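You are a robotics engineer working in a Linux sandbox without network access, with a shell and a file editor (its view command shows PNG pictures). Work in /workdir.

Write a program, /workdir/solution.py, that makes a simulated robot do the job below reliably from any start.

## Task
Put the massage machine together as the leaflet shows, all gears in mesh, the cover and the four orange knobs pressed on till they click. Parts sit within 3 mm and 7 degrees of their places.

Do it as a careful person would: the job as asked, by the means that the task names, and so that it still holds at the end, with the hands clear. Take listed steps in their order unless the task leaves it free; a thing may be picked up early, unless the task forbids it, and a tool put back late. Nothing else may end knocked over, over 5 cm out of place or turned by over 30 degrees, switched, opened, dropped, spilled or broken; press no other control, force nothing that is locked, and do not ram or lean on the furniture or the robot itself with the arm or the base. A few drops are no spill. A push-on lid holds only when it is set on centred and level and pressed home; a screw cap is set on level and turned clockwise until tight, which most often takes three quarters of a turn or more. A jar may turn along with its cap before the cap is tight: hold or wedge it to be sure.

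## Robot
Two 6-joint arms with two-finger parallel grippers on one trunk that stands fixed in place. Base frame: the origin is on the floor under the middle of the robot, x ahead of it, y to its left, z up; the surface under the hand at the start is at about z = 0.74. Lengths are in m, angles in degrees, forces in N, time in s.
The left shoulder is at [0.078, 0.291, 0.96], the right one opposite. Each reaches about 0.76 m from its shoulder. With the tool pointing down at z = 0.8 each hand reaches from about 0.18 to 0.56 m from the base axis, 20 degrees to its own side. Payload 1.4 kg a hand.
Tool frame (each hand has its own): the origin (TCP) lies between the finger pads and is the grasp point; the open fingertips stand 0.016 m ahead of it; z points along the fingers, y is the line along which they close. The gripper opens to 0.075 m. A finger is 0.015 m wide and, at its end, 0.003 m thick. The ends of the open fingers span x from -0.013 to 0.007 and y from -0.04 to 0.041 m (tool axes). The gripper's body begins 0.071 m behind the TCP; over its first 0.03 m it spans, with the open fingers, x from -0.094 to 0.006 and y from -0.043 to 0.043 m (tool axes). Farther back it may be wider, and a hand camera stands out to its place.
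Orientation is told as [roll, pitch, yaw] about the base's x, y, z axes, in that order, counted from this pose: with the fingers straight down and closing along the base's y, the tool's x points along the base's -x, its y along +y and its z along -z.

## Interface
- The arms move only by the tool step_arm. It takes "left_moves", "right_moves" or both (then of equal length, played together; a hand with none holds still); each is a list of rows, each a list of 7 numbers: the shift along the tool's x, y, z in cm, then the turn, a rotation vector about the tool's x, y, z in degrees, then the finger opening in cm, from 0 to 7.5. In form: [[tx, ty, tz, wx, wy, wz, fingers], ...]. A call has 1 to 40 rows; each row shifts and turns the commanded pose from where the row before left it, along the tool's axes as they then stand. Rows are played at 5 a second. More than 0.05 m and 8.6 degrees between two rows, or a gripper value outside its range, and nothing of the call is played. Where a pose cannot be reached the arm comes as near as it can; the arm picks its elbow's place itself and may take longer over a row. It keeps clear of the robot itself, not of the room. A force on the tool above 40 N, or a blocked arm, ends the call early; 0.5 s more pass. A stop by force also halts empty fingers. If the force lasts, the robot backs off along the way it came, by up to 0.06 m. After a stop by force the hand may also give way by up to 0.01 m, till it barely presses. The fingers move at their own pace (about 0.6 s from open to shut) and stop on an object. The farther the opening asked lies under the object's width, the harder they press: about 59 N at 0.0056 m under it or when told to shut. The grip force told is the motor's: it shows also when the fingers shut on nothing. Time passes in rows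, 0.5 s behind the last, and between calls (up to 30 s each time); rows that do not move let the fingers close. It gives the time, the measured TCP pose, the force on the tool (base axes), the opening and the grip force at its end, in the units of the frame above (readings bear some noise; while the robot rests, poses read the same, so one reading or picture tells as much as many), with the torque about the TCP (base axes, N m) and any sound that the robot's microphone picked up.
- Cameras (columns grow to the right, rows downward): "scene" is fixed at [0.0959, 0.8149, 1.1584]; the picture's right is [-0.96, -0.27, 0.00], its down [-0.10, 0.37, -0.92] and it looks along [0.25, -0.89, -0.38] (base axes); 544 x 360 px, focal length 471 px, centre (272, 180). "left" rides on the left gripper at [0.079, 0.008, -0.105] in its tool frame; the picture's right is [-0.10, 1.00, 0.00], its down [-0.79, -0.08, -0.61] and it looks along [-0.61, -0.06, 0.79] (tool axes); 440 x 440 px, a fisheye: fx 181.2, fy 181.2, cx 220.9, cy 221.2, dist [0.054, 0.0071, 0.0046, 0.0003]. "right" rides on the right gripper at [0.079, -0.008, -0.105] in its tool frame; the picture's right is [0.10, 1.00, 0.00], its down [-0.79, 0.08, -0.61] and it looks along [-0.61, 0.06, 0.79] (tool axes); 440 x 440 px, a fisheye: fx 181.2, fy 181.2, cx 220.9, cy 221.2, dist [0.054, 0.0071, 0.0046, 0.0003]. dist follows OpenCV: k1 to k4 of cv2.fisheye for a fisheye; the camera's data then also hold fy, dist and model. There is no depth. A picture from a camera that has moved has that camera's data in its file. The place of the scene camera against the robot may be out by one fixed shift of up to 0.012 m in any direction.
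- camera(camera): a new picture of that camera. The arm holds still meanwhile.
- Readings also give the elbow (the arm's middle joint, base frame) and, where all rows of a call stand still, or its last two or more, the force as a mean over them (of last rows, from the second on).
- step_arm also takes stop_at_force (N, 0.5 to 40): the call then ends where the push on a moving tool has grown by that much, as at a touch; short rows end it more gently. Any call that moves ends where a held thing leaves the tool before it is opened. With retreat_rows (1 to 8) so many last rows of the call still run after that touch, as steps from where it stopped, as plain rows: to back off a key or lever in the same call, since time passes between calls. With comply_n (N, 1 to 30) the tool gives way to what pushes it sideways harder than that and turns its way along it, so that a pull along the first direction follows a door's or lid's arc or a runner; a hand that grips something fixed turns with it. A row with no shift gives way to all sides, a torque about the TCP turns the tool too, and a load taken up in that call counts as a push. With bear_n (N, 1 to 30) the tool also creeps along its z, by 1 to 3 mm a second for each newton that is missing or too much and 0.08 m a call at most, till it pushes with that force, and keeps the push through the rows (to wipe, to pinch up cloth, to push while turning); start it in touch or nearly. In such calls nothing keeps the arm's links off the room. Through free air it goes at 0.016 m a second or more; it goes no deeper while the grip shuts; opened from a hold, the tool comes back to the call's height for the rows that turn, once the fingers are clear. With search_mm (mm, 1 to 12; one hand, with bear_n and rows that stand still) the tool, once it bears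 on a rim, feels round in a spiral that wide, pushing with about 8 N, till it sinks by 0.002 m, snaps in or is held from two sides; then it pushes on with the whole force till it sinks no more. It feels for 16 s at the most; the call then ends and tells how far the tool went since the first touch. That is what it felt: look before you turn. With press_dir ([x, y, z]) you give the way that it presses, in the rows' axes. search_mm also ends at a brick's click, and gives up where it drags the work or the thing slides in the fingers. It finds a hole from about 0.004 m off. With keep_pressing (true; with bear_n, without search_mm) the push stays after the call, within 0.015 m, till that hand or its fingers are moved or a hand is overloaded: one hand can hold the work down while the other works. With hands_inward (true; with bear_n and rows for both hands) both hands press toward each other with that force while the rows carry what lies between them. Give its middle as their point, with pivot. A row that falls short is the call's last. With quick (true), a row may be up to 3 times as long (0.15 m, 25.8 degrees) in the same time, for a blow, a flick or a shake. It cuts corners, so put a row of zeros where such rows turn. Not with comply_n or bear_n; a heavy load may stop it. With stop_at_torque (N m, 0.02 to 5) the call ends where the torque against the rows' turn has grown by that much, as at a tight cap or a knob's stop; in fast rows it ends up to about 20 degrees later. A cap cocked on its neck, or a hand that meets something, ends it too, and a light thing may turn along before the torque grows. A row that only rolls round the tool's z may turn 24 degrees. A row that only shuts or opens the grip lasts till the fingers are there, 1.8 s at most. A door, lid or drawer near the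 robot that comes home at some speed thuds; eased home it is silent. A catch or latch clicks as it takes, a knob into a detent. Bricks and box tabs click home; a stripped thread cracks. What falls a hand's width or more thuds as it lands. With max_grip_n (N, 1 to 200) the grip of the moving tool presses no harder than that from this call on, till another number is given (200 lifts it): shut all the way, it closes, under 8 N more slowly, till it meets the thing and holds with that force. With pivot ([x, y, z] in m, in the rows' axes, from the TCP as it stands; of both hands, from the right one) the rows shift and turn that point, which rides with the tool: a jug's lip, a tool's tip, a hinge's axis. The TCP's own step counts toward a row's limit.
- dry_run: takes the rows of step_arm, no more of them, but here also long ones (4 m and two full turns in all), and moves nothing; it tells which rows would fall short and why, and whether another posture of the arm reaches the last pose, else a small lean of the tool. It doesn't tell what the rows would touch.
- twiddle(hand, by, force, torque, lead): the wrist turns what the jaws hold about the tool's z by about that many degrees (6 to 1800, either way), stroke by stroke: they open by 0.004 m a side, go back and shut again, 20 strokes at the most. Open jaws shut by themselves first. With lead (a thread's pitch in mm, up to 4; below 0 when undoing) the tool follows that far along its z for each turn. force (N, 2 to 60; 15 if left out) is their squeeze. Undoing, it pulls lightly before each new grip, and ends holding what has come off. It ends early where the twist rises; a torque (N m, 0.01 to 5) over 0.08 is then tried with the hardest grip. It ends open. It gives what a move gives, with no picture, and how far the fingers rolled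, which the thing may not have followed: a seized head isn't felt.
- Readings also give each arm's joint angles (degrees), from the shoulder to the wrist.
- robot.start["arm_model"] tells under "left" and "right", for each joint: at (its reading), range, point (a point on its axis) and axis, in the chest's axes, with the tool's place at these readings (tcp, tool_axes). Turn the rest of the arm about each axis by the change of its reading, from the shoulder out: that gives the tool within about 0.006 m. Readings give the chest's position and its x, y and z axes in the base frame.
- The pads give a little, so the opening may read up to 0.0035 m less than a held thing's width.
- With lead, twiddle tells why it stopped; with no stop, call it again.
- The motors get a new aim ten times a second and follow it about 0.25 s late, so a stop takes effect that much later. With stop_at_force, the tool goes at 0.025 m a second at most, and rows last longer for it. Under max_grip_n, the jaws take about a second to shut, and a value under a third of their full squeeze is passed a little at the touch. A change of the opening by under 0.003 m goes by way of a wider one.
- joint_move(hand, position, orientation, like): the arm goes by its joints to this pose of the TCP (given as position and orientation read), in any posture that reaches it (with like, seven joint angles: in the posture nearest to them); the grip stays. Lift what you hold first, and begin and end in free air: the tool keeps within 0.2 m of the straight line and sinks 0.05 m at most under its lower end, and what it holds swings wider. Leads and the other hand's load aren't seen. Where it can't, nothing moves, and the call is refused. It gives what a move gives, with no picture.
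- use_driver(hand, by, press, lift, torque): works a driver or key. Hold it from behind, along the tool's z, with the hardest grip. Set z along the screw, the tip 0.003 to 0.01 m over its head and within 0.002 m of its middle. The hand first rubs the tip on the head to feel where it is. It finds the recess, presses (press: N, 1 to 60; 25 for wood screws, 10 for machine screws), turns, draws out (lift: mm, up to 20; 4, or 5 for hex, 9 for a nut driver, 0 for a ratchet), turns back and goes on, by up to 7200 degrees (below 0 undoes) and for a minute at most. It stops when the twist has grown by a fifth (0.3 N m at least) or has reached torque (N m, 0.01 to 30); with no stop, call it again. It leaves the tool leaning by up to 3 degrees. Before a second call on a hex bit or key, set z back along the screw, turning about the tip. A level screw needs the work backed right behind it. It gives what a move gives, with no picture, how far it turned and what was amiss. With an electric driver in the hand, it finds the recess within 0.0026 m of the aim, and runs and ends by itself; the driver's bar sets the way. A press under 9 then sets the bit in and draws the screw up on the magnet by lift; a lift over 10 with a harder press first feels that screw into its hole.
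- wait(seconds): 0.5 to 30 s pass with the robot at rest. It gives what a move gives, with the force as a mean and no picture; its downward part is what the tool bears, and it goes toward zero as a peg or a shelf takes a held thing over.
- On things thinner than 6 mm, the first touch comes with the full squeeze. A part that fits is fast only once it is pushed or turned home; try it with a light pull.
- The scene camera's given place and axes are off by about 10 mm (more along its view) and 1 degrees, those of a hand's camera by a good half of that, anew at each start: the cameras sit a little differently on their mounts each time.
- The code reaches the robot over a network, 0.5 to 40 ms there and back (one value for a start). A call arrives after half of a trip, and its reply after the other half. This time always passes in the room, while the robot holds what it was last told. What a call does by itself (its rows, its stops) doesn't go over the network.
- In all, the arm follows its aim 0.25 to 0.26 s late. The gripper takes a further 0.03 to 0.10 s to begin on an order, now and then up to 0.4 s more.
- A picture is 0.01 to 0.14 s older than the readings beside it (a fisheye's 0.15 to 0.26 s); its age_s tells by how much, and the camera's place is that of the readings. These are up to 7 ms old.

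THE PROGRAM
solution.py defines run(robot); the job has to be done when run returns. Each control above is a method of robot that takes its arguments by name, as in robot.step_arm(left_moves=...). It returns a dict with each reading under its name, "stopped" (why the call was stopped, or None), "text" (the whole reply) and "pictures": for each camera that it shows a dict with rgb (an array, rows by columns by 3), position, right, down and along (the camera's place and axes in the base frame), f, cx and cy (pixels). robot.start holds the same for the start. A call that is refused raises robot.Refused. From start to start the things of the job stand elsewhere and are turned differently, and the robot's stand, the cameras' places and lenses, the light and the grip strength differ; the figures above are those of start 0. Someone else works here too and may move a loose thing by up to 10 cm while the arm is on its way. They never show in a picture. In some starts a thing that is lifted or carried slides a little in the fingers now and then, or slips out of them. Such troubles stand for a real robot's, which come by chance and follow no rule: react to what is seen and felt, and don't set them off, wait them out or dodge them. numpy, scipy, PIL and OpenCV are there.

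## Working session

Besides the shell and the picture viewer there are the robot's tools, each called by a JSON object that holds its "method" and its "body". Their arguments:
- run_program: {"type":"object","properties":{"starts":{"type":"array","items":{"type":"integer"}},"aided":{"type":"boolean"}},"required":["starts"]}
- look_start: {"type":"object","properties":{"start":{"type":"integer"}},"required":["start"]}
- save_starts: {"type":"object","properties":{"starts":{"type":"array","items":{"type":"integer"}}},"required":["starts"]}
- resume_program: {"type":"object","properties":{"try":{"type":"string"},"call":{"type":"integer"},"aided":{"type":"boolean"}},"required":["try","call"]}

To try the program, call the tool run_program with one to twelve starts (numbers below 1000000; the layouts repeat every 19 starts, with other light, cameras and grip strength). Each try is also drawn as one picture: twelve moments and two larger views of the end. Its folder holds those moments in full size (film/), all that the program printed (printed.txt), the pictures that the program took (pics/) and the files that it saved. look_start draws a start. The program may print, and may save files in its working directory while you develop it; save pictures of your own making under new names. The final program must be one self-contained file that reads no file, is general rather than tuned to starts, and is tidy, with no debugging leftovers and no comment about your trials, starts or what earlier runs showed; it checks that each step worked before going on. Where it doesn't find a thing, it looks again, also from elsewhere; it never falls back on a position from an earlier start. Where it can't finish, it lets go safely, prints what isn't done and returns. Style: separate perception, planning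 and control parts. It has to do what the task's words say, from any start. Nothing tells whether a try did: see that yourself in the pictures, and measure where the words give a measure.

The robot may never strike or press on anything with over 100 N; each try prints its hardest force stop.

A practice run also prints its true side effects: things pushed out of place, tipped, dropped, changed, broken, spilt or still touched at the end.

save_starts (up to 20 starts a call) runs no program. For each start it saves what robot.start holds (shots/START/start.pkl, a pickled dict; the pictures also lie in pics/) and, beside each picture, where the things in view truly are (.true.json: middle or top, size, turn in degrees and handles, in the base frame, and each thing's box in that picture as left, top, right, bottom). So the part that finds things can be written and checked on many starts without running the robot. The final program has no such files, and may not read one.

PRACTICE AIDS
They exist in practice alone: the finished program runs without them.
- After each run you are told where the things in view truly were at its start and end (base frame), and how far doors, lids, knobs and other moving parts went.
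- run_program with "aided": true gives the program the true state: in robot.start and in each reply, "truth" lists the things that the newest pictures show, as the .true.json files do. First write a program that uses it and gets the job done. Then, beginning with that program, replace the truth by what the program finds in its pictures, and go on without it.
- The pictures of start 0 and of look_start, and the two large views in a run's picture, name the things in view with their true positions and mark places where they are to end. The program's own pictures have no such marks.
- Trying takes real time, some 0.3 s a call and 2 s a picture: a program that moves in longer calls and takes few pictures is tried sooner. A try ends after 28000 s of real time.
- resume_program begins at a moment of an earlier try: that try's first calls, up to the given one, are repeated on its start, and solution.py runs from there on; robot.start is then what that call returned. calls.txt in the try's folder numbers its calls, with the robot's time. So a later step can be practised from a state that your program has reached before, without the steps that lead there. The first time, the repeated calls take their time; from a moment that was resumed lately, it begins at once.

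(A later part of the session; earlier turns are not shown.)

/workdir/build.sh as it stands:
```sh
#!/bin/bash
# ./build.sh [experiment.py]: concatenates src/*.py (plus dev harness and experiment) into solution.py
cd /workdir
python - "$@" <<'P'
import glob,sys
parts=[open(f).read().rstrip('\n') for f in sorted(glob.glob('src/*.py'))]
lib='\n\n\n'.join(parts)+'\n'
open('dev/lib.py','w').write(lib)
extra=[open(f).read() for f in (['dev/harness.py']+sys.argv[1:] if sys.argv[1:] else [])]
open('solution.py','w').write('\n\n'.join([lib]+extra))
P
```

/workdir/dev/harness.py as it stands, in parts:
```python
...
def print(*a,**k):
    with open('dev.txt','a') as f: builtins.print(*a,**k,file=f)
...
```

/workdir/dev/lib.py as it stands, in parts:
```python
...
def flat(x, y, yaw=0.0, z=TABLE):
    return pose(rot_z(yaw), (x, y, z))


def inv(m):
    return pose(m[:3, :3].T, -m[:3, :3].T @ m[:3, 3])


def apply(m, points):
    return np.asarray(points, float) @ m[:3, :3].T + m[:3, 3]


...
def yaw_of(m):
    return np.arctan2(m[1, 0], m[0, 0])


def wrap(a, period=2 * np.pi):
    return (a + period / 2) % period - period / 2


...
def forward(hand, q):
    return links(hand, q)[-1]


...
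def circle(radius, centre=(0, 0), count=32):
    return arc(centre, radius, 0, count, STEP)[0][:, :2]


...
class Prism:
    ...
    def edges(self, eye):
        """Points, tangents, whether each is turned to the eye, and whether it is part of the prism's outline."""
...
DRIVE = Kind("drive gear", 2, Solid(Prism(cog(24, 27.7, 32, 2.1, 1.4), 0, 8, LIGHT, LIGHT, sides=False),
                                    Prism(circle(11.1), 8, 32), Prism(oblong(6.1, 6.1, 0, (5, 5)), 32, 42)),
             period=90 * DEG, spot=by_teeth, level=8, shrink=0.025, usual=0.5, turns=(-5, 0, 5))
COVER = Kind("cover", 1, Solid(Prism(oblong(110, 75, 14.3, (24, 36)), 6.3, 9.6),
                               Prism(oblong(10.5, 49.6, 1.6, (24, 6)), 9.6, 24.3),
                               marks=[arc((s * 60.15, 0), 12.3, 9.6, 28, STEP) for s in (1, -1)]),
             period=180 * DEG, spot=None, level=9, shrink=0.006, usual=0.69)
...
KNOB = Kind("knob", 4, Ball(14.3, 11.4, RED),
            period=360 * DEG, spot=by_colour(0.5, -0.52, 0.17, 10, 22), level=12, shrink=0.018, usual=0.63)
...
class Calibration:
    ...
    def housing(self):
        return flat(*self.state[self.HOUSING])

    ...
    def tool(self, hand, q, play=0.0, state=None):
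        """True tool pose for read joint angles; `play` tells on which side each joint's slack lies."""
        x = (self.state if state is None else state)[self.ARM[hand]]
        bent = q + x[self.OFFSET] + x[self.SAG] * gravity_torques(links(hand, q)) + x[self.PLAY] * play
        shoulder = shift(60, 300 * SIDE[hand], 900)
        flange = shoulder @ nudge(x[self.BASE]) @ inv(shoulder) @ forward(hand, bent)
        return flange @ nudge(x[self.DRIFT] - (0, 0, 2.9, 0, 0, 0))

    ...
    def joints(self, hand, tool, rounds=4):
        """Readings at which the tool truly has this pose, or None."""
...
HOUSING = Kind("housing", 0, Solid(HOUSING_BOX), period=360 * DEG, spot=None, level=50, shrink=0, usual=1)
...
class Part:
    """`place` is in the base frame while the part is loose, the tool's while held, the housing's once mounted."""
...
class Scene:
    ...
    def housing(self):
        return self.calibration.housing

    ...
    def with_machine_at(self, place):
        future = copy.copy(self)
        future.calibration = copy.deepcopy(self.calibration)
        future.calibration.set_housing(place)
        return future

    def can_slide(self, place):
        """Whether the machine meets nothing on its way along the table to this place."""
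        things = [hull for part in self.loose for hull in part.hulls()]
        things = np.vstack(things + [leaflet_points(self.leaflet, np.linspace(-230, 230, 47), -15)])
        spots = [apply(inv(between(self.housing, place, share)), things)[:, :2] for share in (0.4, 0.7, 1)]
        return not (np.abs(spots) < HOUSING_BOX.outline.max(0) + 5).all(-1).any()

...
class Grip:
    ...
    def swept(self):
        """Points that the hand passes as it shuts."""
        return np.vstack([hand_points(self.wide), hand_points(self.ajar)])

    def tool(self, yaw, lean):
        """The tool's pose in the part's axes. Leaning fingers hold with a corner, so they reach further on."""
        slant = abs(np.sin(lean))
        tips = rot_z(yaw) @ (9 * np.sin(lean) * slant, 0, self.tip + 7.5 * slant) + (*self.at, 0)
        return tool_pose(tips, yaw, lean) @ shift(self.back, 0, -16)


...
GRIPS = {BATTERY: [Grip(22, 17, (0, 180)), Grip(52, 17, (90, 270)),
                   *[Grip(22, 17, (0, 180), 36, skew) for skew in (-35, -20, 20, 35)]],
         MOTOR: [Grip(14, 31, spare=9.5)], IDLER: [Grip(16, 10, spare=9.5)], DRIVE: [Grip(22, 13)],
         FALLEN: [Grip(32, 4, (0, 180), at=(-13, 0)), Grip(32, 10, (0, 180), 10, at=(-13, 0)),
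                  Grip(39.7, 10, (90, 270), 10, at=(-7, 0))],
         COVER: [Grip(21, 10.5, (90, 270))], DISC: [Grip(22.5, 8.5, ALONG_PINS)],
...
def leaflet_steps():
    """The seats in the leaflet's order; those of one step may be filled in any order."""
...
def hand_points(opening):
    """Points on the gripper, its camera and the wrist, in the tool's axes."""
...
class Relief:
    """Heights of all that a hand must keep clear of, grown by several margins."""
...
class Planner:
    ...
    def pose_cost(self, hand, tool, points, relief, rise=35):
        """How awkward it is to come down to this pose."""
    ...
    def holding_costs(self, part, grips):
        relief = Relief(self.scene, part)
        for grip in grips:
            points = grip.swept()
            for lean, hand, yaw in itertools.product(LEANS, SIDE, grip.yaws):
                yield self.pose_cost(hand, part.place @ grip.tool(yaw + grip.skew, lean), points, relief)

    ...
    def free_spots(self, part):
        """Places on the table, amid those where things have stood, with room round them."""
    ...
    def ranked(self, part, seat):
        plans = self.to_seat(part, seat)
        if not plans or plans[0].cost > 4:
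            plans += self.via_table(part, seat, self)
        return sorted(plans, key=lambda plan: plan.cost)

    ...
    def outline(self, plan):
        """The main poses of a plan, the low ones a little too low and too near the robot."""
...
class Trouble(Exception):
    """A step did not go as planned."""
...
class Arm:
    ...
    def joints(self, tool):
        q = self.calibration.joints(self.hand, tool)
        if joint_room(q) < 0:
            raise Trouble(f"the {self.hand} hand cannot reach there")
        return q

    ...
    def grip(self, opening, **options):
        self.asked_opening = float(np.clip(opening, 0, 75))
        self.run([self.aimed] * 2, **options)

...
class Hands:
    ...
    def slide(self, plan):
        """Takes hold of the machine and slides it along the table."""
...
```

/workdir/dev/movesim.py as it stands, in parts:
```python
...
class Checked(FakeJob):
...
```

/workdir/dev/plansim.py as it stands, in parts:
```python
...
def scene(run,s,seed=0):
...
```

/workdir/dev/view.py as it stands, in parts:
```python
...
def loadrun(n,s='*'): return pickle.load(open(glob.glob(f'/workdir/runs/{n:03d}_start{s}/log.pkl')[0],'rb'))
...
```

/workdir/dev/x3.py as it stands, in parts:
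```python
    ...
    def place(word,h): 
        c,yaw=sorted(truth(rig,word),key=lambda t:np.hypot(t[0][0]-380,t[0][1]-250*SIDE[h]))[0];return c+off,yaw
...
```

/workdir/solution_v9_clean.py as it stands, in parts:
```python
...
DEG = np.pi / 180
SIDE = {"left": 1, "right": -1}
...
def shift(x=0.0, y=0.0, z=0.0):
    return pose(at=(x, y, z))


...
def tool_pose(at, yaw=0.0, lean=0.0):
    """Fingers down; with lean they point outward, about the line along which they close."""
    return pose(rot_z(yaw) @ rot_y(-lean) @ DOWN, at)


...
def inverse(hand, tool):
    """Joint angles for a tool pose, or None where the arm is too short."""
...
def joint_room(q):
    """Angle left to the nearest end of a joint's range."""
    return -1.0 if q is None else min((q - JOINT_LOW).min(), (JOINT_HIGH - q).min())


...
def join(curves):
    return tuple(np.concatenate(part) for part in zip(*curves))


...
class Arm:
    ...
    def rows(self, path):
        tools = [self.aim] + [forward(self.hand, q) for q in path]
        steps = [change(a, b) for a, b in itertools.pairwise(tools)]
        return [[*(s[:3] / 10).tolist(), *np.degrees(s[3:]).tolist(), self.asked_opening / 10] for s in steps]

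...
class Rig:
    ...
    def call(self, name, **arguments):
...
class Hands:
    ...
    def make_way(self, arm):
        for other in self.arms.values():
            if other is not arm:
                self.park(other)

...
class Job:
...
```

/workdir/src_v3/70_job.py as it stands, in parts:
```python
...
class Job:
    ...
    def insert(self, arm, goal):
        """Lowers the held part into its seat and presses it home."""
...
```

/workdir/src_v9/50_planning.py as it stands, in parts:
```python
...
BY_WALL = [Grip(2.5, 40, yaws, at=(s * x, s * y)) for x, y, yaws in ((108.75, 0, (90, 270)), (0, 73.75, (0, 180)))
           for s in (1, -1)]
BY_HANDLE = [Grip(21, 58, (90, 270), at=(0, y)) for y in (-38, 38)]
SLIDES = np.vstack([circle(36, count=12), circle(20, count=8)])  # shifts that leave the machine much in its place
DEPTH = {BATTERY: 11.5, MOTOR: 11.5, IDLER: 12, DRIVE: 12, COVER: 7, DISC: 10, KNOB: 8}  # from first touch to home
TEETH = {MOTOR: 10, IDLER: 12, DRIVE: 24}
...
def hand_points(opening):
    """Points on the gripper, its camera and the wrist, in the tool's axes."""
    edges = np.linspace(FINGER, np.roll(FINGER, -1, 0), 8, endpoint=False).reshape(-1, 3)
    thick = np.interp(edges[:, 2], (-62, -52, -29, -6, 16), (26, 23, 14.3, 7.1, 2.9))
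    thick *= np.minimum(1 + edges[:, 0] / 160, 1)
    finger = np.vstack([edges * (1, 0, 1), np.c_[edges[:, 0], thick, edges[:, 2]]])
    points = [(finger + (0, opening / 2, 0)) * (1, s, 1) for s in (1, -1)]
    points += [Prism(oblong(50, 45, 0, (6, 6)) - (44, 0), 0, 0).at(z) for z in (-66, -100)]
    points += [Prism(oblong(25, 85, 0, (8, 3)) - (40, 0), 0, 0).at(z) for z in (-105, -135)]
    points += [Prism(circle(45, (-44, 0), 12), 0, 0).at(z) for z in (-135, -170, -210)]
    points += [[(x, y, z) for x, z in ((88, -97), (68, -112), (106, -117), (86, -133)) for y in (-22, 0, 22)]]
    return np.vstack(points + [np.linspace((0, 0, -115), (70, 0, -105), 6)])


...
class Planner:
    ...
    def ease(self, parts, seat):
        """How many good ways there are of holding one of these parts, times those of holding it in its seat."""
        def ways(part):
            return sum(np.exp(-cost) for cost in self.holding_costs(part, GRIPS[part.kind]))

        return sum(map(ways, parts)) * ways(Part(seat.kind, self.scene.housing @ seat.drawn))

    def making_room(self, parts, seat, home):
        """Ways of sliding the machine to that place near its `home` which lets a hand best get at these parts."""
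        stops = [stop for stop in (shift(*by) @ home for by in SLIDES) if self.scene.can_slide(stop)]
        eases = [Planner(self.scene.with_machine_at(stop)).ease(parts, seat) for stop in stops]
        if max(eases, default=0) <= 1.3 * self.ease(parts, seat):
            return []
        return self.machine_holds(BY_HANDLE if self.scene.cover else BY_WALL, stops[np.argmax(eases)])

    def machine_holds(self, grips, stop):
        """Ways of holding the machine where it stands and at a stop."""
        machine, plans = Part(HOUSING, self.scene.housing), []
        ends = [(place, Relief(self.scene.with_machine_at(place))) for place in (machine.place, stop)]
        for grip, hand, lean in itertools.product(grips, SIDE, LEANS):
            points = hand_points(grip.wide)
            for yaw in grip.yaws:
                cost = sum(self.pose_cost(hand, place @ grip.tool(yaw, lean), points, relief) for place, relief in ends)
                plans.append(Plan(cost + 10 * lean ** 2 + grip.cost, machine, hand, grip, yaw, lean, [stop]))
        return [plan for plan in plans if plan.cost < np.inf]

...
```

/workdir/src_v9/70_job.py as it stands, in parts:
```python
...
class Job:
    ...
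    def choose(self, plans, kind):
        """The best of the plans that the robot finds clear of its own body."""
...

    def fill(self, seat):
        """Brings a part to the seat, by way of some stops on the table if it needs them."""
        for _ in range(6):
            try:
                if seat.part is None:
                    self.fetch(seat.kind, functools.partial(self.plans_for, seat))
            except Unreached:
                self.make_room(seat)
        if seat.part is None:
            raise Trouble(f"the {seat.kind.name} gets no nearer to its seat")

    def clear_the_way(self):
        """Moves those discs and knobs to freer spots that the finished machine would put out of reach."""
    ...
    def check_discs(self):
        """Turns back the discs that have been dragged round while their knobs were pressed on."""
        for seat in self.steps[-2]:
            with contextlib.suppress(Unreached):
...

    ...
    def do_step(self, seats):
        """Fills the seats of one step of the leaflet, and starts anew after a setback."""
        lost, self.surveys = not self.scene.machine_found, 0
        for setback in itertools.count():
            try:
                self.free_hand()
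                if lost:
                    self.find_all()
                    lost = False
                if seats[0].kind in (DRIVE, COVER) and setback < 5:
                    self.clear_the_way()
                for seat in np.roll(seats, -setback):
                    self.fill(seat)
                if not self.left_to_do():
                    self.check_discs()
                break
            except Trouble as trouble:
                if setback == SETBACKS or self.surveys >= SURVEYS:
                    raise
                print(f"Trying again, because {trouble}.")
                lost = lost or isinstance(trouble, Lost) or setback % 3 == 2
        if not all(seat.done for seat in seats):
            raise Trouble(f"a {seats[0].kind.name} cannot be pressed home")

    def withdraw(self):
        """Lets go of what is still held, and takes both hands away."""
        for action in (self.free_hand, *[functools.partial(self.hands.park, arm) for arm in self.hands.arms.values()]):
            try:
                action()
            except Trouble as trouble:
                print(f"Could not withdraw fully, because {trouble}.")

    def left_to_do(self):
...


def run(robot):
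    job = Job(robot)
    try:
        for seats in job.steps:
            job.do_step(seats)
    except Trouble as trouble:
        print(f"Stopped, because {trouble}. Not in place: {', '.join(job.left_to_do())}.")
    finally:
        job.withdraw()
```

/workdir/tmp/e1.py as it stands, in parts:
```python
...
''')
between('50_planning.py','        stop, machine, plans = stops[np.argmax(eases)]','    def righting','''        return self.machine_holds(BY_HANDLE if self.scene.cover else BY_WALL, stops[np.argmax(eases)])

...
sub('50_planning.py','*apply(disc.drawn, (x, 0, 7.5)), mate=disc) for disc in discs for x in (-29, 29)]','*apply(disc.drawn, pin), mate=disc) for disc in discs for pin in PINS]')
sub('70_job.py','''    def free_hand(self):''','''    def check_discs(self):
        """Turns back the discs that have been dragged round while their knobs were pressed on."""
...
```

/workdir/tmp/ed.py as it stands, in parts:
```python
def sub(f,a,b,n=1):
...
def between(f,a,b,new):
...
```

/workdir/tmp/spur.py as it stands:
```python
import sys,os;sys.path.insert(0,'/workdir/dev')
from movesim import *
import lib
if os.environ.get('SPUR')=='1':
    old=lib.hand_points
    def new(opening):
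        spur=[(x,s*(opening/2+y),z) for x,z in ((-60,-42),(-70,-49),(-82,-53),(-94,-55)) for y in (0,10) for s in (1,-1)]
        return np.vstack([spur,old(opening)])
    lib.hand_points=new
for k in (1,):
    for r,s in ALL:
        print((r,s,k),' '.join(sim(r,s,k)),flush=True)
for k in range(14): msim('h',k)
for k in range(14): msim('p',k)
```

```bash
cd /workdir; cat src/45_scene.py; paste -d'\n' <(sed 's/ [0-9]*s$//' tmp/spur0.out) <(sed 's/ [0-9]*s$//' tmp/spur1.out) | cut -c1-220 | uniq -u | tail -n +9; wc -l tmp/spur?.out
```

```text
# ----------------------------------------------------------------------------
# Perception: what is known of the scene, and what a picture adds to it
# ----------------------------------------------------------------------------
HOUSING_SHAPE = housing_shape()
HOUSING_BOX = Prism(oblong(110, 75, 14.5, (2, 2)), 0, 50)
HOUSING = Kind("housing", 0, Solid(HOUSING_BOX), period=360 * DEG, spot=None, level=50, shrink=0, usual=1)
TABLE_LOW, TABLE_HIGH = np.array([140, -560]), np.array([790, 560])
FIRM = (0.4, 0.3, 0.2, 0.004, 0.02, 0.01)  # how far a held part gives at the fingertips ...
TIPPED = (4, 0.5, 0.2, 0.012, 0.07, 0.015)  # ... and how far once it has tipped


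class Part:
    """`place` is in the base frame while the part is loose, the tool's while held, the housing's once mounted."""

    def __init__(self, kind, place):
        self.kind, self.place = kind, place
        self.sure = True  # whether it has been seen where it was expected since it was gripped
        self.votes = np.zeros(6)  # of a drive gear: for the tooth that its square shaft points to
        self.origin = place  # where it last stood on the table

    @property
    def astray(self):
        """Whether a loose part lies on or in some other thing."""
        return self.place[2, 3] > TABLE + 5 or tilt_of(self.place) > 4 * DEG

    def hulls(self, frame=np.eye(4)):
        return [apply(frame @ self.place, hull) for hull in self.kind.solid.hulls()]

    def weigh_turn(self, picture, fit):
        """Settles how a drive gear's shaft is turned, by all pictures of it so far."""
        if self.kind is DRIVE:
            self.votes = self.votes + square_votes(picture, fit.seen)
            tooth = self.votes.argmax()
            self.place, self.votes = self.place @ pose(rot_z(tooth * 15 * DEG)), np.roll(self.votes, -tooth)


def along_pads(tool, distance):
    """A level shift in the direction that the shut fingers leave free."""
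    return pose(at=distance * np.cross(tool[:3, 1], (0, 0, 1)))


def guises(kind):
    """A motor may also lie on its side."""
    return (MOTOR, FALLEN) if kind in (MOTOR, FALLEN) else (kind,)


def parts_in_view(pictures, kind, low, high, count):
    """The parts of this kind between two corners of the table."""
    parts = [Part(guise, place) for guise in guises(kind) for place in find_parts(pictures, guise, low, high, count)]
    if len(parts) > count:
        parts.sort(key=lambda part: 0.15 * (part.kind is FALLEN) - part.kind.agreement(pictures, part.place))
    return parts[:count]


class Scene:
    def __init__(self):
        self.calibration = Calibration()
        self.machine_found = False
        self.leaflet = self.platform = None
        self.loose, self.mounted = [], []
        self.footing = []  # spots known to be on the table
        self.dropped = self.drop_site = None  # the part that a hand lost last, and the spot over which it did

    @property
    def housing(self):
        return self.calibration.housing

    @property
    def cover(self):
        return next((part for part in self.mounted if part.kind is COVER), None)

    def machine_shape(self):
        drives, discs = ([part.place for part in self.mounted if part.kind is kind] for kind in (DRIVE, DISC))
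        return closed_shape(drives, discs) if self.cover else HOUSING_SHAPE

    def machine_height(self):
        return max([HOUSING_BOX.high] + [part.place[2, 3] + part.kind.solid.height for part in self.mounted])

    def mounted_hulls(self, kinds=KINDS):
        return [hull for part in self.mounted if part.kind in kinds for hull in part.hulls(self.housing)]

    def foreseen(self, seats, kept):
        """The scene as it will be when these seats are filled, with loose parts of one kind kept."""
        future, kinds = copy.copy(self), {seat.kind for seat in seats} - {kept}
        future.mounted = self.mounted + [Part(seat.kind, seat.drawn) for seat in seats]
        future.loose = [part for part in self.loose if part.kind not in kinds]
        return future

    def with_machine_at(self, place):
        future = copy.copy(self)
        future.calibration = copy.deepcopy(self.calibration)
        future.calibration.set_housing(place)
        return future

    def can_slide(self, place):
        """Whether the machine meets nothing on its way along the table to this place."""
        things = [hull for part in self.loose for hull in part.hulls()]
        things = np.vstack(things + [leaflet_points(self.leaflet, np.linspace(-230, 230, 47), -15)])
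        spots = [apply(inv(between(self.housing, place, share)), things)[:, :2] for share in (0.4, 0.7, 1)]
        return not (np.abs(spots) < HOUSING_BOX.outline.max(0) + 5).all(-1).any()

    def track_machine(self, picture, arm):
        """Fits the machine near where it is expected, and learns from it where the hand truly is.

        Returns whether enough of it was seen to be sure of its place.
        """
        seen, doubt = self.calibration.expect(arm.hand, arm.q, arm.play)
        if not self.machine_found or picture.steepness(self.housing[:3, 3]) < 0.45:
            return False
        clear = picture.without(self.mounted_hulls([KNOB] if self.cover else KINDS))
        fit = fit_edges(clear, seen, self.machine_shape(), 4 * doubt, WIDEST)
        moved = self.calibration.is_news(arm.hand, arm.q, arm.play, fit)
        sure = fit.both_ways(35 if moved else 18) > 0.37 and fit.share(least=90 if moved else 60) > 0.45
        if sure and moved:
            self.calibration.loosen_housing((5, 5, 0.03))
        if sure or (fit.share(least=50) > 0.55 and not moved):
            self.calibration.learn(arm.hand, arm.q, arm.play, fit)
        return sure

    def search_machine(self, picture, arm):
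        """Seeks the machine all over the picture."""
        guesses = [box @ pose(rot_z(turn)) for box in boxes_on_table(picture, 51, 10) for turn in (0, np.pi)]
        if self.mounted:
            guesses = [g for g in guesses if np.cos(yaw_of(g) - yaw_of(self.housing)) > 0]
        spread = (30, 30, 3, 0.01, 0.01, 0.1) if self.mounted else (30, 30, 30, 0.1, 0.1, 0.1)
        fits = [fit_edges(picture, inv(picture.pose) @ g, self.machine_shape(), spread, WIDEST) for g in guesses]
        fits = [f for f in fits if f.share(least=200) > 0.5 and f.both_ways(45) > 0.37
                and (self.mounted or f.share(RIDGE, VALLEY) > 0.35)]
        if not fits:
            return False
        fit = max(fits, key=lambda f: f.share(least=200) + f.share(RIDGE, VALLEY))
        if not self.machine_found or self.calibration.is_news(arm.hand, arm.q, arm.play, fit):
            self.calibration.set_housing(picture.pose @ fit.seen)
        self.calibration.learn(arm.hand, arm.q, arm.play, fit)
        self.machine_found = True
        return True

    def machine_hulls(self):
        return [apply(self.housing, np.vstack([HOUSING_BOX.at(0), HOUSING_BOX.at(54)]))] + self.mounted_hulls()

    def table_only(self, picture):
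        """The picture without the machine, the leaflet and the platform."""
        face = leaflet_points(self.leaflet, np.linspace(-215, 215, 12), np.linspace(3, 310, 8)[:, None])
        return picture.without([face.reshape(-1, 3)] + self.machine_hulls()).without_platform(self.platform)

    def view_of(self, picture, place):
        """The picture without what may stand in front of a loose part at this place."""
        part, eye = apply(inv(self.housing), [place[:3, 3], picture.pose[:3, 3]])[:, :2]
        size, picture = HOUSING_BOX.outline.max(0), picture.without_platform(self.platform)
        if (np.abs(part) < size).all():
            return self.past_walls(picture, place)
        in_front = (np.minimum(np.abs(part), eye * np.sign(part)) > size).any()
        return picture.without([] if in_front else self.machine_hulls())

    def past_walls(self, picture, place):
        """The picture without those walls of the housing that may hide a part at this place in it."""
        x, y, z = np.abs(apply(inv(self.housing), place[:3, 3]))
        low, high = (apply(self.housing, HOUSING_BOX.at(level)) for level in (0, HOUSING_BOX.high))
        near = facing((low, np.roll(low, -1, 0) - low), picture.pose[:3, 3]) > 0
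        panels = np.stack([low, high, np.roll(high, -1, 0), np.roll(low, -1, 0)], 1)
        return picture.without(panels[near] if x < 105 and y < 70 and z < 42 else [])

    def missing(self, kind):
        return kind.count - sum(part.kind.name == kind.name for part in self.mounted + self.loose)

    def seek_dropped(self, pictures):
        """Finds the parts like the dropped one near where it fell, also on and in other things."""
        finds, clear = [], [picture.without_platform(self.platform) for picture in pictures]
        for kind in guises(self.dropped.kind):
            for place in stray_places(clear, kind, self.drop_site, self.housing):
                views = kind.best_views([self.view_of(picture, place) for picture in pictures], place)
                part = Part(kind, kind.seek_askew(views[:4], place))
                finds.append((kind.agreement(views[:8], part.place), part))
        known = [self.housing @ part.place for part in self.mounted if part.kind is self.dropped.kind]
        for agreement, part in sorted(finds, key=lambda find: -find[0]):
            is_new = all(np.linalg.norm((part.place - place)[:3, 3]) > 12 for place in known)
            if agreement > 0.8 and is_new and self.missing(part.kind):
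                part.place, part.origin = part.place if part.astray else upright(part.place), self.dropped.origin
                known.append(part.place)
                self.loose.append(part)

    def take_stock(self, pictures):
        """Finds all loose parts anew."""
        if self.leaflet is None:
            self.leaflet, self.platform = find_leaflet(pictures), find_platform(pictures)
        self.loose = []
        if self.dropped and self.missing(self.dropped.kind):
            self.seek_dropped(pictures)
        table = [self.table_only(picture) for picture in pictures]
        rest = [picture.without([hull for part in self.loose for hull in part.hulls()]) for picture in table]
        for kind in KINDS:
            if self.missing(kind):
                self.loose += parts_in_view(rest, kind, TABLE_LOW, TABLE_HIGH, self.missing(kind))
        for part, picture in itertools.product([part for part in self.loose if part.kind is DRIVE], table):
            fit = DRIVE.fit(picture, part.place, (3, 3, 1, 0.006, 0.006, 0.03))
            if fit.share(least=100) > 0.5 and np.linalg.norm(fit.seen[:3, 3]) < 300:
                part.weigh_turn(picture, fit)
        for part in self.loose:
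            if not part.astray and part.kind.agreement(table, part.place) > 0.7:
                self.footing += list(np.vstack(part.hulls())[:, :2])

    def see_loose(self, picture, part, turn_known):
        """Fits a loose part where it is expected. Returns whether it is there."""
        picture, kind = self.view_of(picture, part.place), part.kind
        place = part.place if part.astray else upright(part.place)
        if turn_known:
            fits = [kind.fit(picture, place @ shift(*at), (4, 4, 1, 0.006, 0.006, 0.05))
                    for at in ((0, 0), *circle(5, count=4))]
            fit = max(fits, key=kind.match)
        else:
            fit = kind.seek(picture, place)
        if kind.match(fit) < 0.67:
            return False
        moved = change(place, fit.place)
        teeth = round(moved[5] / (15 * DEG)) if kind is DRIVE else 0
        place = (fit.place if part.astray else upright(fit.place)) @ pose(rot_z(-teeth * 15 * DEG))
        fit = kind.fit(picture, place, (6, 6, 1.3, 0.004, 0.004, 0.05), 0.012)
        part.place = fit.place if part.astray else upright(fit.place) @ shift(z=fit.place[2, 3] - TABLE)
        part.votes = part.votes * (np.linalg.norm(moved[:2]) < 10)
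        part.weigh_turn(picture, fit)
        return True

    def hides(self, picture, part):
        """Whether the platform or the machine covers much of a loose part."""
        pixels = picture.pixels(np.vstack(part.hulls()))
        return self.view_of(picture, part.place).shows(pixels).sum() < 0.6 * picture.shows(pixels).sum()

    def seek_loose(self, picture, part):
        """Seeks a part that is no longer in its place round about it."""
        at = part.place[:2, 3]
        others = [other.place[:2, 3] for other in self.loose if other is not part]
        for found in parts_in_view([self.table_only(picture)], part.kind, at - 130, at + 130, part.kind.count):
            if all(np.linalg.norm(found.place[:2, 3] - other) > 25 for other in others):
                part.kind, part.place, part.votes = found.kind, found.place, found.votes
                return True
        return False

    def see_gripped(self, picture, arm):
        """Finds how a part that has not been lifted yet lies in the shut fingers."""
        part = arm.load
        part.place[1, 3] -= apply(part.place, (0, 0, part.kind.level))[1]
        places = [along_pads(arm.tool, by) @ arm.tool @ part.place for by in (0, -4, 4)]
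        fits = [part.kind.fit(picture, place, (2, 2, 0.7, 0.01, 0.01, 0.1), 0.02) for place in places]
        fit = max(fits, key=lambda f: f.share(least=25) + 0.1 * (f is fits[0]))
        seen = fit.share(least=25) > 0.35 and not self.hides(picture, Part(part.kind, fit.place))
        part.sure = seen and fit is fits[0]
        if seen:
            part.place = inv(arm.tool) @ fit.place
            part.weigh_turn(picture, fit)
        return seen

    def see_held(self, picture, arm):
        """Follows a part that may have slid down or tipped in the fingers. Returns whether it was seen."""
        part, tips = arm.load, arm.tool @ shift(z=14)
        picture = self.past_walls(picture, arm.tool @ part.place)
        place, sliding = arm.tool @ part.place, (0, 0, 3, 0, 0, 0) if part.sure else (2, 2, 3, 0, 0, 0.1)

        def fit(move, spread, size_doubt, passes):
            doubt = doubt_at(inv(place) @ tips, spread) + covariance(sliding)
            return part.kind.fit(picture, move @ place, doubt, size_doubt, passes)

        fits = [fit(shift(z=-slid), FIRM, 0.04 if part.sure else 0.015, NARROW) for slid in (0, 5, 10, 15)]
        if part.kind is COVER and fits[0].share() < 0.62:
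            fits += [fit(tips @ pose(rot_y(tipped * DEG)) @ inv(tips) @ shift(z=-slid), TIPPED, 0.01, WIDEST)
                     for slid in (0, 7, 13) for tipped in range(-32, 33, 8)]
        elif not part.sure:
            fits += [fit(along_pads(arm.tool, by), FIRM, 0.015, NARROW) for by in (-4, 4)]
        best = max(fits, key=lambda f: f.share(least=25) + (0.05 if part.kind is COVER else 0.2) * (f is fits[0]))
        seen = best.share(least=25) > (0.46 if part.kind is COVER else 0.35)
        if seen:
            part.place, part.sure = inv(arm.tool) @ best.place, part.sure or best is fits[0]
        return seen

    def see_in_seat(self, picture, kind, goal):
        """Place in the housing of a part that stands at or straight over its goal, or None."""
        picture = self.past_walls(picture, self.housing @ goal)
        fits = [kind.fit(picture, self.housing @ shift(z=z) @ goal, (0.6, 0.6, 3, 0.01, 0.01, 0.08))
                for z in (0, 5, 10)]
        fit = max(fits, key=lambda f: f.share(least=25))
        return inv(self.housing) @ fit.place if fit.share(least=25) > 0.3 else None

    def see_disc_turn(self, picture, disc):
        """Finds anew, by its pins and its knobs, how a mounted disc is turned."""
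        knobs = [part for part in self.mounted
                 if part.kind is KNOB and np.linalg.norm((part.place - disc.place)[:2, 3]) < DISC.solid.radius]
        shape = disc_shape(DISC.solid, KNOB.solid, [apply(inv(disc.place), knob.place[:3, 3]) for knob in knobs])
        seen = inv(picture.pose) @ self.housing @ disc.place
        fits = [fit_edges(picture, seen @ pose(rot_z(turn * DEG)), shape, (0.7, 0.7, 0.7, 0.015, 0.015, 0.08), NARROW)
                for turn in (0, -8, 8, -16, 16)]
        fit = max(fits, key=lambda f: f.share(LIGHT, RED, least=100) + 0.02 * (f is fits[0]))
        if fit.share(LIGHT, RED, least=100) > 0.1:
            turn = disc.place @ pose(rot_z(yaw_of(inv(seen) @ fit.seen))) @ inv(disc.place)
            for part in knobs + [disc]:
                part.place = turn @ part.place
  30 tmp/spur0.out
  30 tmp/spur1.out
  60 total
```

```bash
cd /workdir; cat > dev/x28.py <<'E'
def _run(robot):
    job=Job(robot);H=job.hands
    for hand,arm in H.arms.items():
        H.make_way(arm);H.parked.discard(hand)
        for y in (20,140):
          for heading in (0,-25,25):
            row=[]
            for lean in (0,-8,-16,-24,-32):
                def ok(x):
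                    T=tool_pose((x,y*SIDE[hand],745.5),heading*DEG*SIDE[hand],lean*DEG)@shift(z=-16)
                    st=[arm.aimed,inverse(hand,shift(60,0,60)@T),inverse(hand,T)]
                    if any(q is None for q in st): return 'n'
                    path=[q for a,b in itertools.pairwise(st) for q in np.linspace(a,b,4)[1:]]
                    r=job.hands.rig.call('dry_run',**{f'{hand}_moves':arm.rows(path)})
                    ok.text=r['text'];ok.room=joint_room(st[-1])/DEG
                    return '' if 'would fall short' not in r['text'] else 'j' if ok.room<0 else 'b'
                lo,hi,why=110,238,''
                for _ in range(6):
                    m=(lo+hi)/2;w=ok(m)
                    if w: lo,why=m,w
                    else: hi=m
                row.append(f'{lean}:{hi:.0f}{why}')
            builtins.print(hand,y,heading,' '.join(row))
        break
E
./build.sh dev/x28.py
```

```text
(no output)
```

{"method": "run_program", "body": {"starts": [193]}}

```text
start 193: the program ran to its end; ended at 9 s after 181 calls; force stops 0; side effects: none; picture: runs/046_start193/film.png
truly, at the start (base frame, m): machine housing middle [0.312, 0.049, 0.765], turned -88.0 degrees; gear motor middle [0.435, 0.051, 0.76], turned -83.0 degrees; battery pack middle [0.544, -0.244, 0.757], turned -5.0 degrees; idler gear middle [0.474, 0.216, 0.75], turned -73.0 degrees; drive gear middle [0.463, 0.127, 0.761], turned -75.0 degrees; kneading disc middle [0.352, 0.252, 0.751], turned -90.0 degrees; idler gear middle [0.445, -0.233, 0.75], turned -77.0 degrees; drive gear middle [0.458, -0.144, 0.761], turned -114.0 degrees; kneading disc middle [0.225, 0.304, 0.751], turned -17.0 degrees; massage knob middle [0.537, 0.279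, 0.753], turned -67.0 degrees; massage knob middle [0.179, 0.14, 0.753], turned 106.0 degrees; massage knob middle [0.206, 0.213, 0.753], turned 65.0 degrees; massage knob middle [0.188, -0.021, 0.753], turned 20.0 degrees; machine cover middle [0.267, -0.185, 0.752], turned 4.0 degrees; machine leaflet middle [0.642, 0.023, 0.873], turned -84.0 degrees
truly, at the end (base frame, m): machine housing middle [0.312, 0.049, 0.765], turned -88.0 degrees; gear motor middle [0.435, 0.051, 0.76], turned -83.0 degrees; battery pack middle [0.544, -0.244, 0.757], turned -5.0 degrees; idler gear middle [0.474, 0.216, 0.75], turned -73.0 degrees; drive gear middle [0.463, 0.127, 0.761], turned -75.0 degrees; kneading disc middle [0.352, 0.252, 0.751], turned -90.0 degrees; idler gear middle [0.445, -0.233, 0.75], turned -77.0 degrees; drive gear middle [0.458, -0.144, 0.761], turned -114.0 degrees; kneading disc middle [0.225, 0.304, 0.751], turned -17.0 degrees; massage knob middle [0.537, 0.279, 0.753], turned -67.0 degrees; massage knob middle [0.179, 0.14, 0.753], turned 106.0 degrees; massage knob middle [0.206, 0.213, 0.753], turned 65.0 degrees; massage knob middle [0.188, -0.021, 0.753], turned 20.0 degrees; machine cover middle [0.267, -0.185, 0.752], turned 4.0 degrees; green plug middle [0.409, -0.624, 0.748], turned 1.0 degrees; black plug middle [0.493, -0.626, 0.748], turned 1.0 degrees
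left 20 0 0:170b -8:164b -16:156b -24:150b -32:142b
left 20 -25 0:196b -8:186b -16:180b -24:172b -32:166b
left 20 25 0:194b -8:186b -16:180b -24:172b -32:166b
left 140 0 0:170b -8:164b -16:156b -24:150b -32:142b
left 140 -25 0:196b -8:186b -16:180b -24:172b -32:166b
left 140 25 0:194b -8:186b -16:180b -24:172b -32:166b
```

```bash
cd /workdir; cat tmp/ed.py; sed -n 1,30p src/30_shapes.py
```

```text
def sub(f,a,b,n=1):
    f='/workdir/src/'+f if not f.startswith(('/','dev')) else f
    s=open(f).read(); assert s.count(a)>=1,(f,a); open(f,'w').write(s.replace(a,b) if n==0 else s.replace(a,b,n))
def between(f,a,b,new):
    "replaces from the start of a up to (not including) b"
    f='/workdir/src/'+f if not f.startswith(('/','dev')) else f
    s=open(f).read(); i=s.index(a); j=s.index(b,i+1) if b else len(s); open(f,'w').write(s[:i]+new+s[j:])
# ----------------------------------------------------------------------------
# Perception: the shapes of the fingers and of the machine's parts
# ----------------------------------------------------------------------------
FINGER = np.array([(5.5, 0, 16), (5.5, 2.85, 16), (4.7, 7.1, -6.3), (6.4, 14.3, -29.3), (6.9, 23.2, -52.3),
                   (6.9, 26, -62), (-20, 26, -62), (-60, 2.5, -62), (-51.8, 2.46, -35.3),
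                   (-22.7, 0.33, -3.3), (-5.9, 0, 16)])
MOTOR_RING = (-15.1, 27.8)
POSTS = (-60.15, -15.05, 15.05, 60.15)


def nominal_mount(hand):
    along = unit(np.array([-0.61, -0.0612 * SIDE[hand], 0.79]))
    right = np.array([-0.1 * SIDE[hand], 0.995, 0])
    right = unit(right - along * (right @ along))
    return pose(np.c_[right, np.cross(along, right), along], (79, 8 * SIDE[hand], -105.2))


def gripper_outlines(opening):
    """Polygons in the tool's axes that cover the gripper in its own camera's picture."""
    outlines = [np.array([(7, -44, -60), (7, 44, -60), (-12, 50, -110), (-12, 34, -200),
                          (-12, -34, -200), (-12, -50, -110)], float)]
    for s in (1, -1):
        finger = (FINGER + (0, opening / 2, 0)) * (1, s, 1)
        outlines += [finger, np.vstack([finger[:6], (6.9, s * (opening / 2 + 1), -62)])]
    return outlines


def fingers_shape(opening):
    edges = (((5.5, 3.15, 14), (4.7, 7.1, -6.3), 7), ((4.7, 7.6, -8.3), (6.4, 14.3, -29.3), 8),
             ((6.4, 14.3, -29.3), (6.9, 23.2, -52.3), 10), ((5.5, 0.5, 16), (5.5, 1.1, 16), 3),
```

```bash
cd /workdir/tmp; pkill -f tmp/spur.py; python - <<'E'
from ed import *
sub('50_planning.py','''    finger = np.vstack([edges * (1, 0, 1), np.c_[edges[:, 0], thick, edges[:, 2]]])
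''','''    spur = [(x, y, z) for x, z in ((-60, -42), (-70, -49), (-82, -53), (-94, -55)) for y in (0, 10)]
    finger = np.vstack([edges * (1, 0, 1), np.c_[edges[:, 0], thick, edges[:, 2]], spur])
''')
sub('50_planning.py','''SLIDES = np.vstack([circle(36, count=12), circle(20, count=8)])  # shifts that leave the machine much in its place
''','''SLIDES = (np.vstack([circle(36, count=12), circle(20, count=8)]),  # shifts that leave the machine much in its place ...
          np.vstack([circle(80, count=16), circle(60, count=12)]))  # ... and longer ones, which have to be undone
''')
between('50_planning.py','    def making_room(','    def machine_holds(','''    def making_room(self, parts, seat, home):
        """Ways of sliding the machine to that place near its `home` which lets a hand best get at these parts."""
        for slides in SLIDES:
            stops = [stop for stop in (shift(*by) @ home for by in slides) if self.scene.can_slide(stop)]
            eases = [Planner(self.scene.with_machine_at(stop)).ease(parts, seat) for stop in stops]
            if max(eases, default=0) > 1.3 * self.ease(parts, seat):
                return self.sliding(stops[np.argmax(eases)])
        return []

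    def sliding(self, stop):
        """Ways of sliding the machine to a stop; there are none if something stands in its way."""
        grips = BY_HANDLE if self.scene.cover else BY_WALL
        return self.machine_holds(grips, stop) if self.scene.can_slide(stop) else []

''')
sub('70_job.py','''    def fill(self, seat):''','''    def slide_back(self):
        """Brings the machine home if it has been slid far aside."""
        for _ in range(3):
            if self.home is not None and np.linalg.norm((self.scene.housing - self.home)[:2, 3]) > 42:
                self.hands.slide(self.choose(self.planner.sliding(self.home), HOUSING))

    def fill(self, seat):''')
sub('70_job.py','''                if not self.left_to_do():
                    self.check_discs()
''','''                if not self.left_to_do():
                    self.slide_back()
                    self.check_discs()
''')
between('70_job.py','    def withdraw(','            try:','''    def withdraw(self):
        """Lets go of what is still held, leaves the machine in its place and takes both hands away."""
        parking = [functools.partial(self.hands.park, arm) for arm in self.hands.arms.values()]
        for action in (self.free_hand, self.slide_back, *parking):
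''')
E
cd ..; diff -r src src_v9; cat dev/none.py
```

```text
diff -r src/50_planning.py src_v9/50_planning.py
48,49c48
< SLIDES = (np.vstack([circle(36, count=12), circle(20, count=8)]),  # shifts that leave the machine much in its place ...
<           np.vstack([circle(80, count=16), circle(60, count=12)]))  # ... and longer ones, which have to be undone
---
> SLIDES = np.vstack([circle(36, count=12), circle(20, count=8)])  # shifts that leave the machine much in its place
100,101c99
<     spur = [(x, y, z) for x, z in ((-60, -42), (-70, -49), (-82, -53), (-94, -55)) for y in (0, 10)]
<     finger = np.vstack([edges * (1, 0, 1), np.c_[edges[:, 0], thick, edges[:, 2]], spur])
---
>     finger = np.vstack([edges * (1, 0, 1), np.c_[edges[:, 0], thick, edges[:, 2]]])
223,233c221,225
<         for slides in SLIDES:
<             stops = [stop for stop in (shift(*by) @ home for by in slides) if self.scene.can_slide(stop)]
<             eases = [Planner(self.scene.with_machine_at(stop)).ease(parts, seat) for stop in stops]
<             if max(eases, default=0) > 1.3 * self.ease(parts, seat):
<                 return self.sliding(stops[np.argmax(eases)])
<         return []
< 
<     def sliding(self, stop):
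<         """Ways of sliding the machine to a stop; there are none if something stands in its way."""
<         grips = BY_HANDLE if self.scene.cover else BY_WALL
<         return self.machine_holds(grips, stop) if self.scene.can_slide(stop) else []
---
>         stops = [stop for stop in (shift(*by) @ home for by in SLIDES) if self.scene.can_slide(stop)]
>         eases = [Planner(self.scene.with_machine_at(stop)).ease(parts, seat) for stop in stops]
>         if max(eases, default=0) <= 1.3 * self.ease(parts, seat):
>             return []
>         return self.machine_holds(BY_HANDLE if self.scene.cover else BY_WALL, stops[np.argmax(eases)])
diff -r src/70_job.py src_v9/70_job.py
68,73d67
<     def slide_back(self):
<         """Brings the machine home if it has been slid far aside."""
<         for _ in range(3):
<             if self.home is not None and np.linalg.norm((self.scene.housing - self.home)[:2, 3]) > 42:
<                 self.hands.slide(self.choose(self.planner.sliding(self.home), HOUSING))
< 
124d117
<                     self.slide_back()
136,138c129,130
<         """Lets go of what is still held, leaves the machine in its place and takes both hands away."""
<         parking = [functools.partial(self.hands.park, arm) for arm in self.hands.arms.values()]
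<         for action in (self.free_hand, self.slide_back, *parking):
---
>         """Lets go of what is still held, and takes both hands away."""
>         for action in (self.free_hand, *[functools.partial(self.hands.park, arm) for arm in self.hands.arms.values()]):
```

```bash
cd /workdir/tmp; python - <<'E'
from ed import *
between('70_job.py','    def slide_back(','    def fill(','''    def is_aside(self):
        return self.home is not None and np.linalg.norm((self.scene.housing - self.home)[:2, 3]) > 42

    def slide_back(self):
        """Brings the machine home if it has been slid far aside."""
        if self.is_aside():
            self.hands.slide(self.choose(self.planner.sliding(self.home), HOUSING))
        if self.is_aside():
            raise Trouble("the machine does not slide back")

''')
sub('70_job.py','''Not in place: {', '.join(job.left_to_do())}.")''','''Not done: {', '.join(job.left_to_do()) or 'the final check'}.")''')
sub('45_scene.py','''        spots = [apply(inv(between(self.housing, place, share)), things)[:, :2] for share in (0.4, 0.7, 1)]
''','''        way = [between(self.housing, place, share) for share in np.linspace(0.25, 1, 6)]
        spots = [apply(inv(passed), things)[:, :2] for passed in way]
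''')
E
cd ..; ./build.sh dev/none.py; cat > tmp/k193.py <<'E'
import sys;sys.path.insert(0,'/workdir/dev')
from movesim import *
import movesim
def body_ok(pl,plan):
    for T in pl.outline(plan):
        q=pl.calibration.joints(plan.hand,T)
        if joint_room(q)<0: return False
        X=apply(forward(plan.hand,q),hand_points(plan.grip.wide)[:-18])
        if np.hypot(np.maximum(X[:,0]-160,0),X[:,2]-np.clip(X[:,2],800,860)).min()<3: return False
    return True
movesim.body_ok=body_ok
def one(seed,at):
    sc=scene(23,22,seed)
    k=min([p for p in sc.loose if p.kind is KNOB],key=lambda p:np.linalg.norm(p.place[:2,3]-(179,140)))
    off=k.place[:2,3]-(179,140)
    k.place=flat(*(np.add(at,off)));j=Checked(sc);t=time.time()
    try:
        for seats in j.steps:
            if seats[0].kind in (DRIVE,COVER): j.clear_the_way()
            for seat in seats: j.fill(seat)
        j.slide_back()
    except Trouble as e: j.out.append('FAIL '+str(e))
    print(seed,at,off.round(),sc.platform[0,3],' '.join(j.out),'%.0fs'%(time.time()-t),flush=True)
from multiprocessing import Pool
scene(23,22)
with Pool(2) as p: p.starmap(one,[(0,(164,82)),(1,(164,82)),(2,(164,82)),(3,(164,82)),(1,(170,40)),(2,(158,100))],1)
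E
export OMP_NUM_THREADS=1 OPENBLAS_NUM_THREADS=1; timeout 560 python tmp/k193.py
```

```text
1 (164, 82) [-5.  3.] 165.5 batR0 motL0 idlR0 idlL10 knoL0*(7) driL0 driR0 covR10 disL0 disL-8 knoL0 knoL0 knoL-8 SLIDE[ 58. -16.]L20@(0, -38)h3(5.2) FAIL knob[array([159.,  85.])] 120s
0 (164, 82) [-5.  3.] 165.5 batR0 motL0 idlR0 idlL10 knoL0*(7) driL0 driR0 covR0 disL0 disL-16 knoL0 knoL0 knoL-8 SLIDE[ 58. -16.]L20@(0, -38)h3(5.2) FAIL knob[array([159.,  85.])] 121s
2 (164, 82) [-5.  3.] 165.5 batR0 motL0 idlR0 idlL10 knoL0*(7) driL0 driR0 covR0 disL0 disL-16 knoL0 knoL0 knoL-8 SLIDE[ 58. -16.]L20@(0, -38)h3(5.2) FAIL knob[array([159.,  85.])] 137s
3 (164, 82) [-5.  3.] 165.5 batR0 motL0 idlR0 idlL10 knoL0*(7) driL0 driR0 covR0 disL0 disL-8 knoL0 knoL0 knoL-8 SLIDE[ 58. -16.]L20@(0, -38)h3(5.2) FAIL knob[array([159.,  85.])] 143s
2 (158, 100) [-5.  3.] 165.5 batR0 motL0 idlR0 idlL10 knoL0*(7) driL0 driR0 covR0 disL0 disL-16 knoL0 knoL0 knoL-8 SLIDE[44. 67.]L20@(0, -38)h3(5.2) FAIL knob[array([153., 103.])] 136s
1 (170, 40) [-5.  3.] 165.5 batR0 motL0 idlR0 idlL10 knoL0*(7) driL0 driR0 covR10 disL0 disL-8 knoL0 knoL0 knoL-8 SLIDE[ 25. -25.]L0@(0, 38)h3(4.0) SLIDE[41. 70.]L0@(0, 38)h3(4.0) FAIL knob[array([165.,  43.])] 154s
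```

```bash
cd /workdir; cat > tmp/k2.py <<'E'
import sys;sys.path.insert(0,'/workdir/dev')
from movesim import *
sc=scene(23,22,0)
print(sc.housing[:2,3],[(p.kind.name,p.place[:2,3].round()) for p in sc.loose if p.kind is KNOB],sc.platform[0,3],yaw_of(sc.platform)/DEG)
L,N=loadrun(23,22);print([(t['name'],t['centre']) for t in L[0][2]['truth'] if 'hous' in t['name']])
steps=leaflet_steps();seats=[s for st in steps for s in st]
sc.loose=[]
for s in seats[:-1]: s.part=Part(s.kind,s.drawn);sc.mounted.append(s.part)
for x in (170,165,160):
  k=Part(KNOB,flat(x,85));sc.loose=[k]
  for by in ((0,0),(36,0),(60,0),(80,0),(100,0),(57,-57),(0,-80)):
    s2=sc.with_machine_at(shift(*by)@sc.housing);pl=Planner(s2);R=Relief(s2,k);o=[]
    for lean in (0,-4,-8,-16,-24,-32):
        c=[]
        for g in GRIPS[KNOB]:
            T=k.place@g.tool(0,lean*DEG);c.append(min(pl.pose_cost(h,T,g.swept(),R) for h in SIDE))
        o.append(f'{lean}:{c[0]:.1f}/{c[1]:.1f}')
    print(x,by,' '.join(o))
E
export OMP_NUM_THREADS=1 OPENBLAS_NUM_THREADS=1; python tmp/k2.py
```

```text
[307.73  54.82] [('knob', array([185., -16.])), ('knob', array([199., 217.])), ('knob', array([529., 289.])), ('knob', array([174., 143.]))] 165.5 1.5
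[('machine housing', [0.312, 0.049, 0.765])]
170 (0, 0) 0:inf/inf -4:inf/inf -8:inf/inf -16:inf/inf -24:inf/inf -32:inf/inf
170 (36, 0) 0:inf/inf -4:3.0/inf -8:1.0/3.0 -16:inf/3.0 -24:inf/inf -32:inf/inf
170 (60, 0) 0:inf/inf -4:3.0/inf -8:1.0/3.0 -16:1.0/0.3 -24:inf/3.0 -32:inf/inf
170 (80, 0) 0:inf/inf -4:3.0/inf -8:1.0/3.0 -16:0.3/0.3 -24:0.0/0.3 -32:0.3/0.0
170 (100, 0) 0:inf/inf -4:3.0/inf -8:1.0/3.0 -16:0.3/0.3 -24:0.0/0.3 -32:0.0/0.0
170 (57, -57) 0:inf/inf -4:3.0/inf -8:1.0/3.0 -16:3.0/0.3 -24:inf/inf -32:inf/inf
170 (0, -80) 0:inf/inf -4:inf/inf -8:inf/3.0 -16:inf/inf -24:inf/inf -32:inf/inf
165 (0, 0) 0:inf/inf -4:inf/inf -8:inf/inf -16:inf/inf -24:inf/inf -32:inf/inf
165 (36, 0) 0:inf/inf -4:inf/inf -8:inf/inf -16:inf/3.0 -24:inf/inf -32:inf/inf
165 (60, 0) 0:inf/inf -4:inf/inf -8:inf/inf -16:1.0/1.0 -24:1.0/1.0 -32:inf/3.0
165 (80, 0) 0:inf/inf -4:inf/inf -8:inf/inf -16:1.0/1.0 -24:0.3/0.3 -32:0.3/0.3
165 (100, 0) 0:inf/inf -4:inf/inf -8:inf/inf -16:1.0/1.0 -24:0.3/0.3 -32:0.0/0.3
165 (57, -57) 0:inf/inf -4:inf/inf -8:inf/inf -16:1.0/1.0 -24:inf/3.0 -32:inf/inf
165 (0, -80) 0:inf/inf -4:inf/inf -8:inf/inf -16:inf/inf -24:inf/inf -32:inf/inf
160 (0, 0) 0:inf/inf -4:inf/inf -8:inf/inf -16:inf/inf -24:inf/inf -32:inf/inf
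160 (36, 0) 0:inf/inf -4:inf/inf -8:inf/inf -16:inf/inf -24:inf/inf -32:inf/inf
160 (60, 0) 0:inf/inf -4:inf/inf -8:inf/inf -16:3.0/inf -24:0.3/1.0 -32:1.0/0.3
160 (80, 0) 0:inf/inf -4:inf/inf -8:inf/inf -16:3.0/inf -24:0.3/1.0 -32:0.3/0.3
160 (100, 0) 0:inf/inf -4:inf/inf -8:inf/inf -16:3.0/inf -24:0.3/1.0 -32:0.3/0.3
160 (57, -57) 0:inf/inf -4:inf/inf -8:inf/inf -16:3.0/inf -24:1.0/1.0 -32:3.0/1.0
160 (0, -80) 0:inf/inf -4:inf/inf -8:inf/inf -16:inf/inf -24:inf/inf -32:inf/inf
```

```bash
cd /workdir; cat > tmp/k3.py <<'E'
import sys;sys.path.insert(0,'/workdir/dev')
from movesim import *
sc=scene(23,22,0)
steps=leaflet_steps();seats=[s for st in steps for s in st]
sc.loose=[]
for s in seats[:-1]: s.part=Part(s.kind,s.drawn);sc.mounted.append(s.part)
k=Part(KNOB,flat(159,85));sc.loose=[k];seat=seats[-1]
for by in SLIDES[1]:
    stop=shift(*by)@sc.housing;pl=Planner(sc.with_machine_at(stop));t=time.time()
    w=lambda p:sum(np.exp(-c) for c in pl.holding_costs(p,GRIPS[KNOB]))
    a=w(k)
    if a: print(by.round(),sc.can_slide(stop),round(a,2),round(w(Part(KNOB,stop@seat.drawn)),1),'%.1fs'%(time.time()-t))
sc2=sc.with_machine_at(shift(80,0)@sc.housing);pl=Planner(sc2)
for p in pl.ranked(k,seat)[:10]: print(p.hand,p.lean/DEG,wrap(p.heading)/DEG,round(p.cost,1),bool(p.stops),body_ok(pl,p))
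print(len(pl.free_spots(k)))
E
export OMP_NUM_THREADS=1 OPENBLAS_NUM_THREADS=1; python tmp/k3.py
```

```text
[78. 16.] True 1.68 59.4 0.8s
[67. 44.] True 1.68 60.9 0.7s
[44. 67.] True 0.1 65.6 0.8s
[ 44. -67.] True 0.1 61.1 0.7s
[ 67. -44.] True 1.68 60.2 0.7s
[ 78. -16.] True 1.68 53.6 0.7s
[58. 16.] True 1.68 60.5 0.8s
[42. 42.] True 0.1 66.9 0.8s
[ 58. -16.] True 0.93 65.6 0.8s
left -24.0 0.0 4.2 True False
left -24.0 0.0 4.2 True False
right -24.0 0.0 4.5 True False
left -24.0 0.0 4.5 True False
left -16.0 0.0 6.5 False False
right -24.0 0.0 6.6 True False
left -16.0 0.0 6.7 True False
left -16.0 0.0 6.7 True False
left -24.0 0.0 6.9 True False
right -16.0 0.0 7.0 True False
832
```

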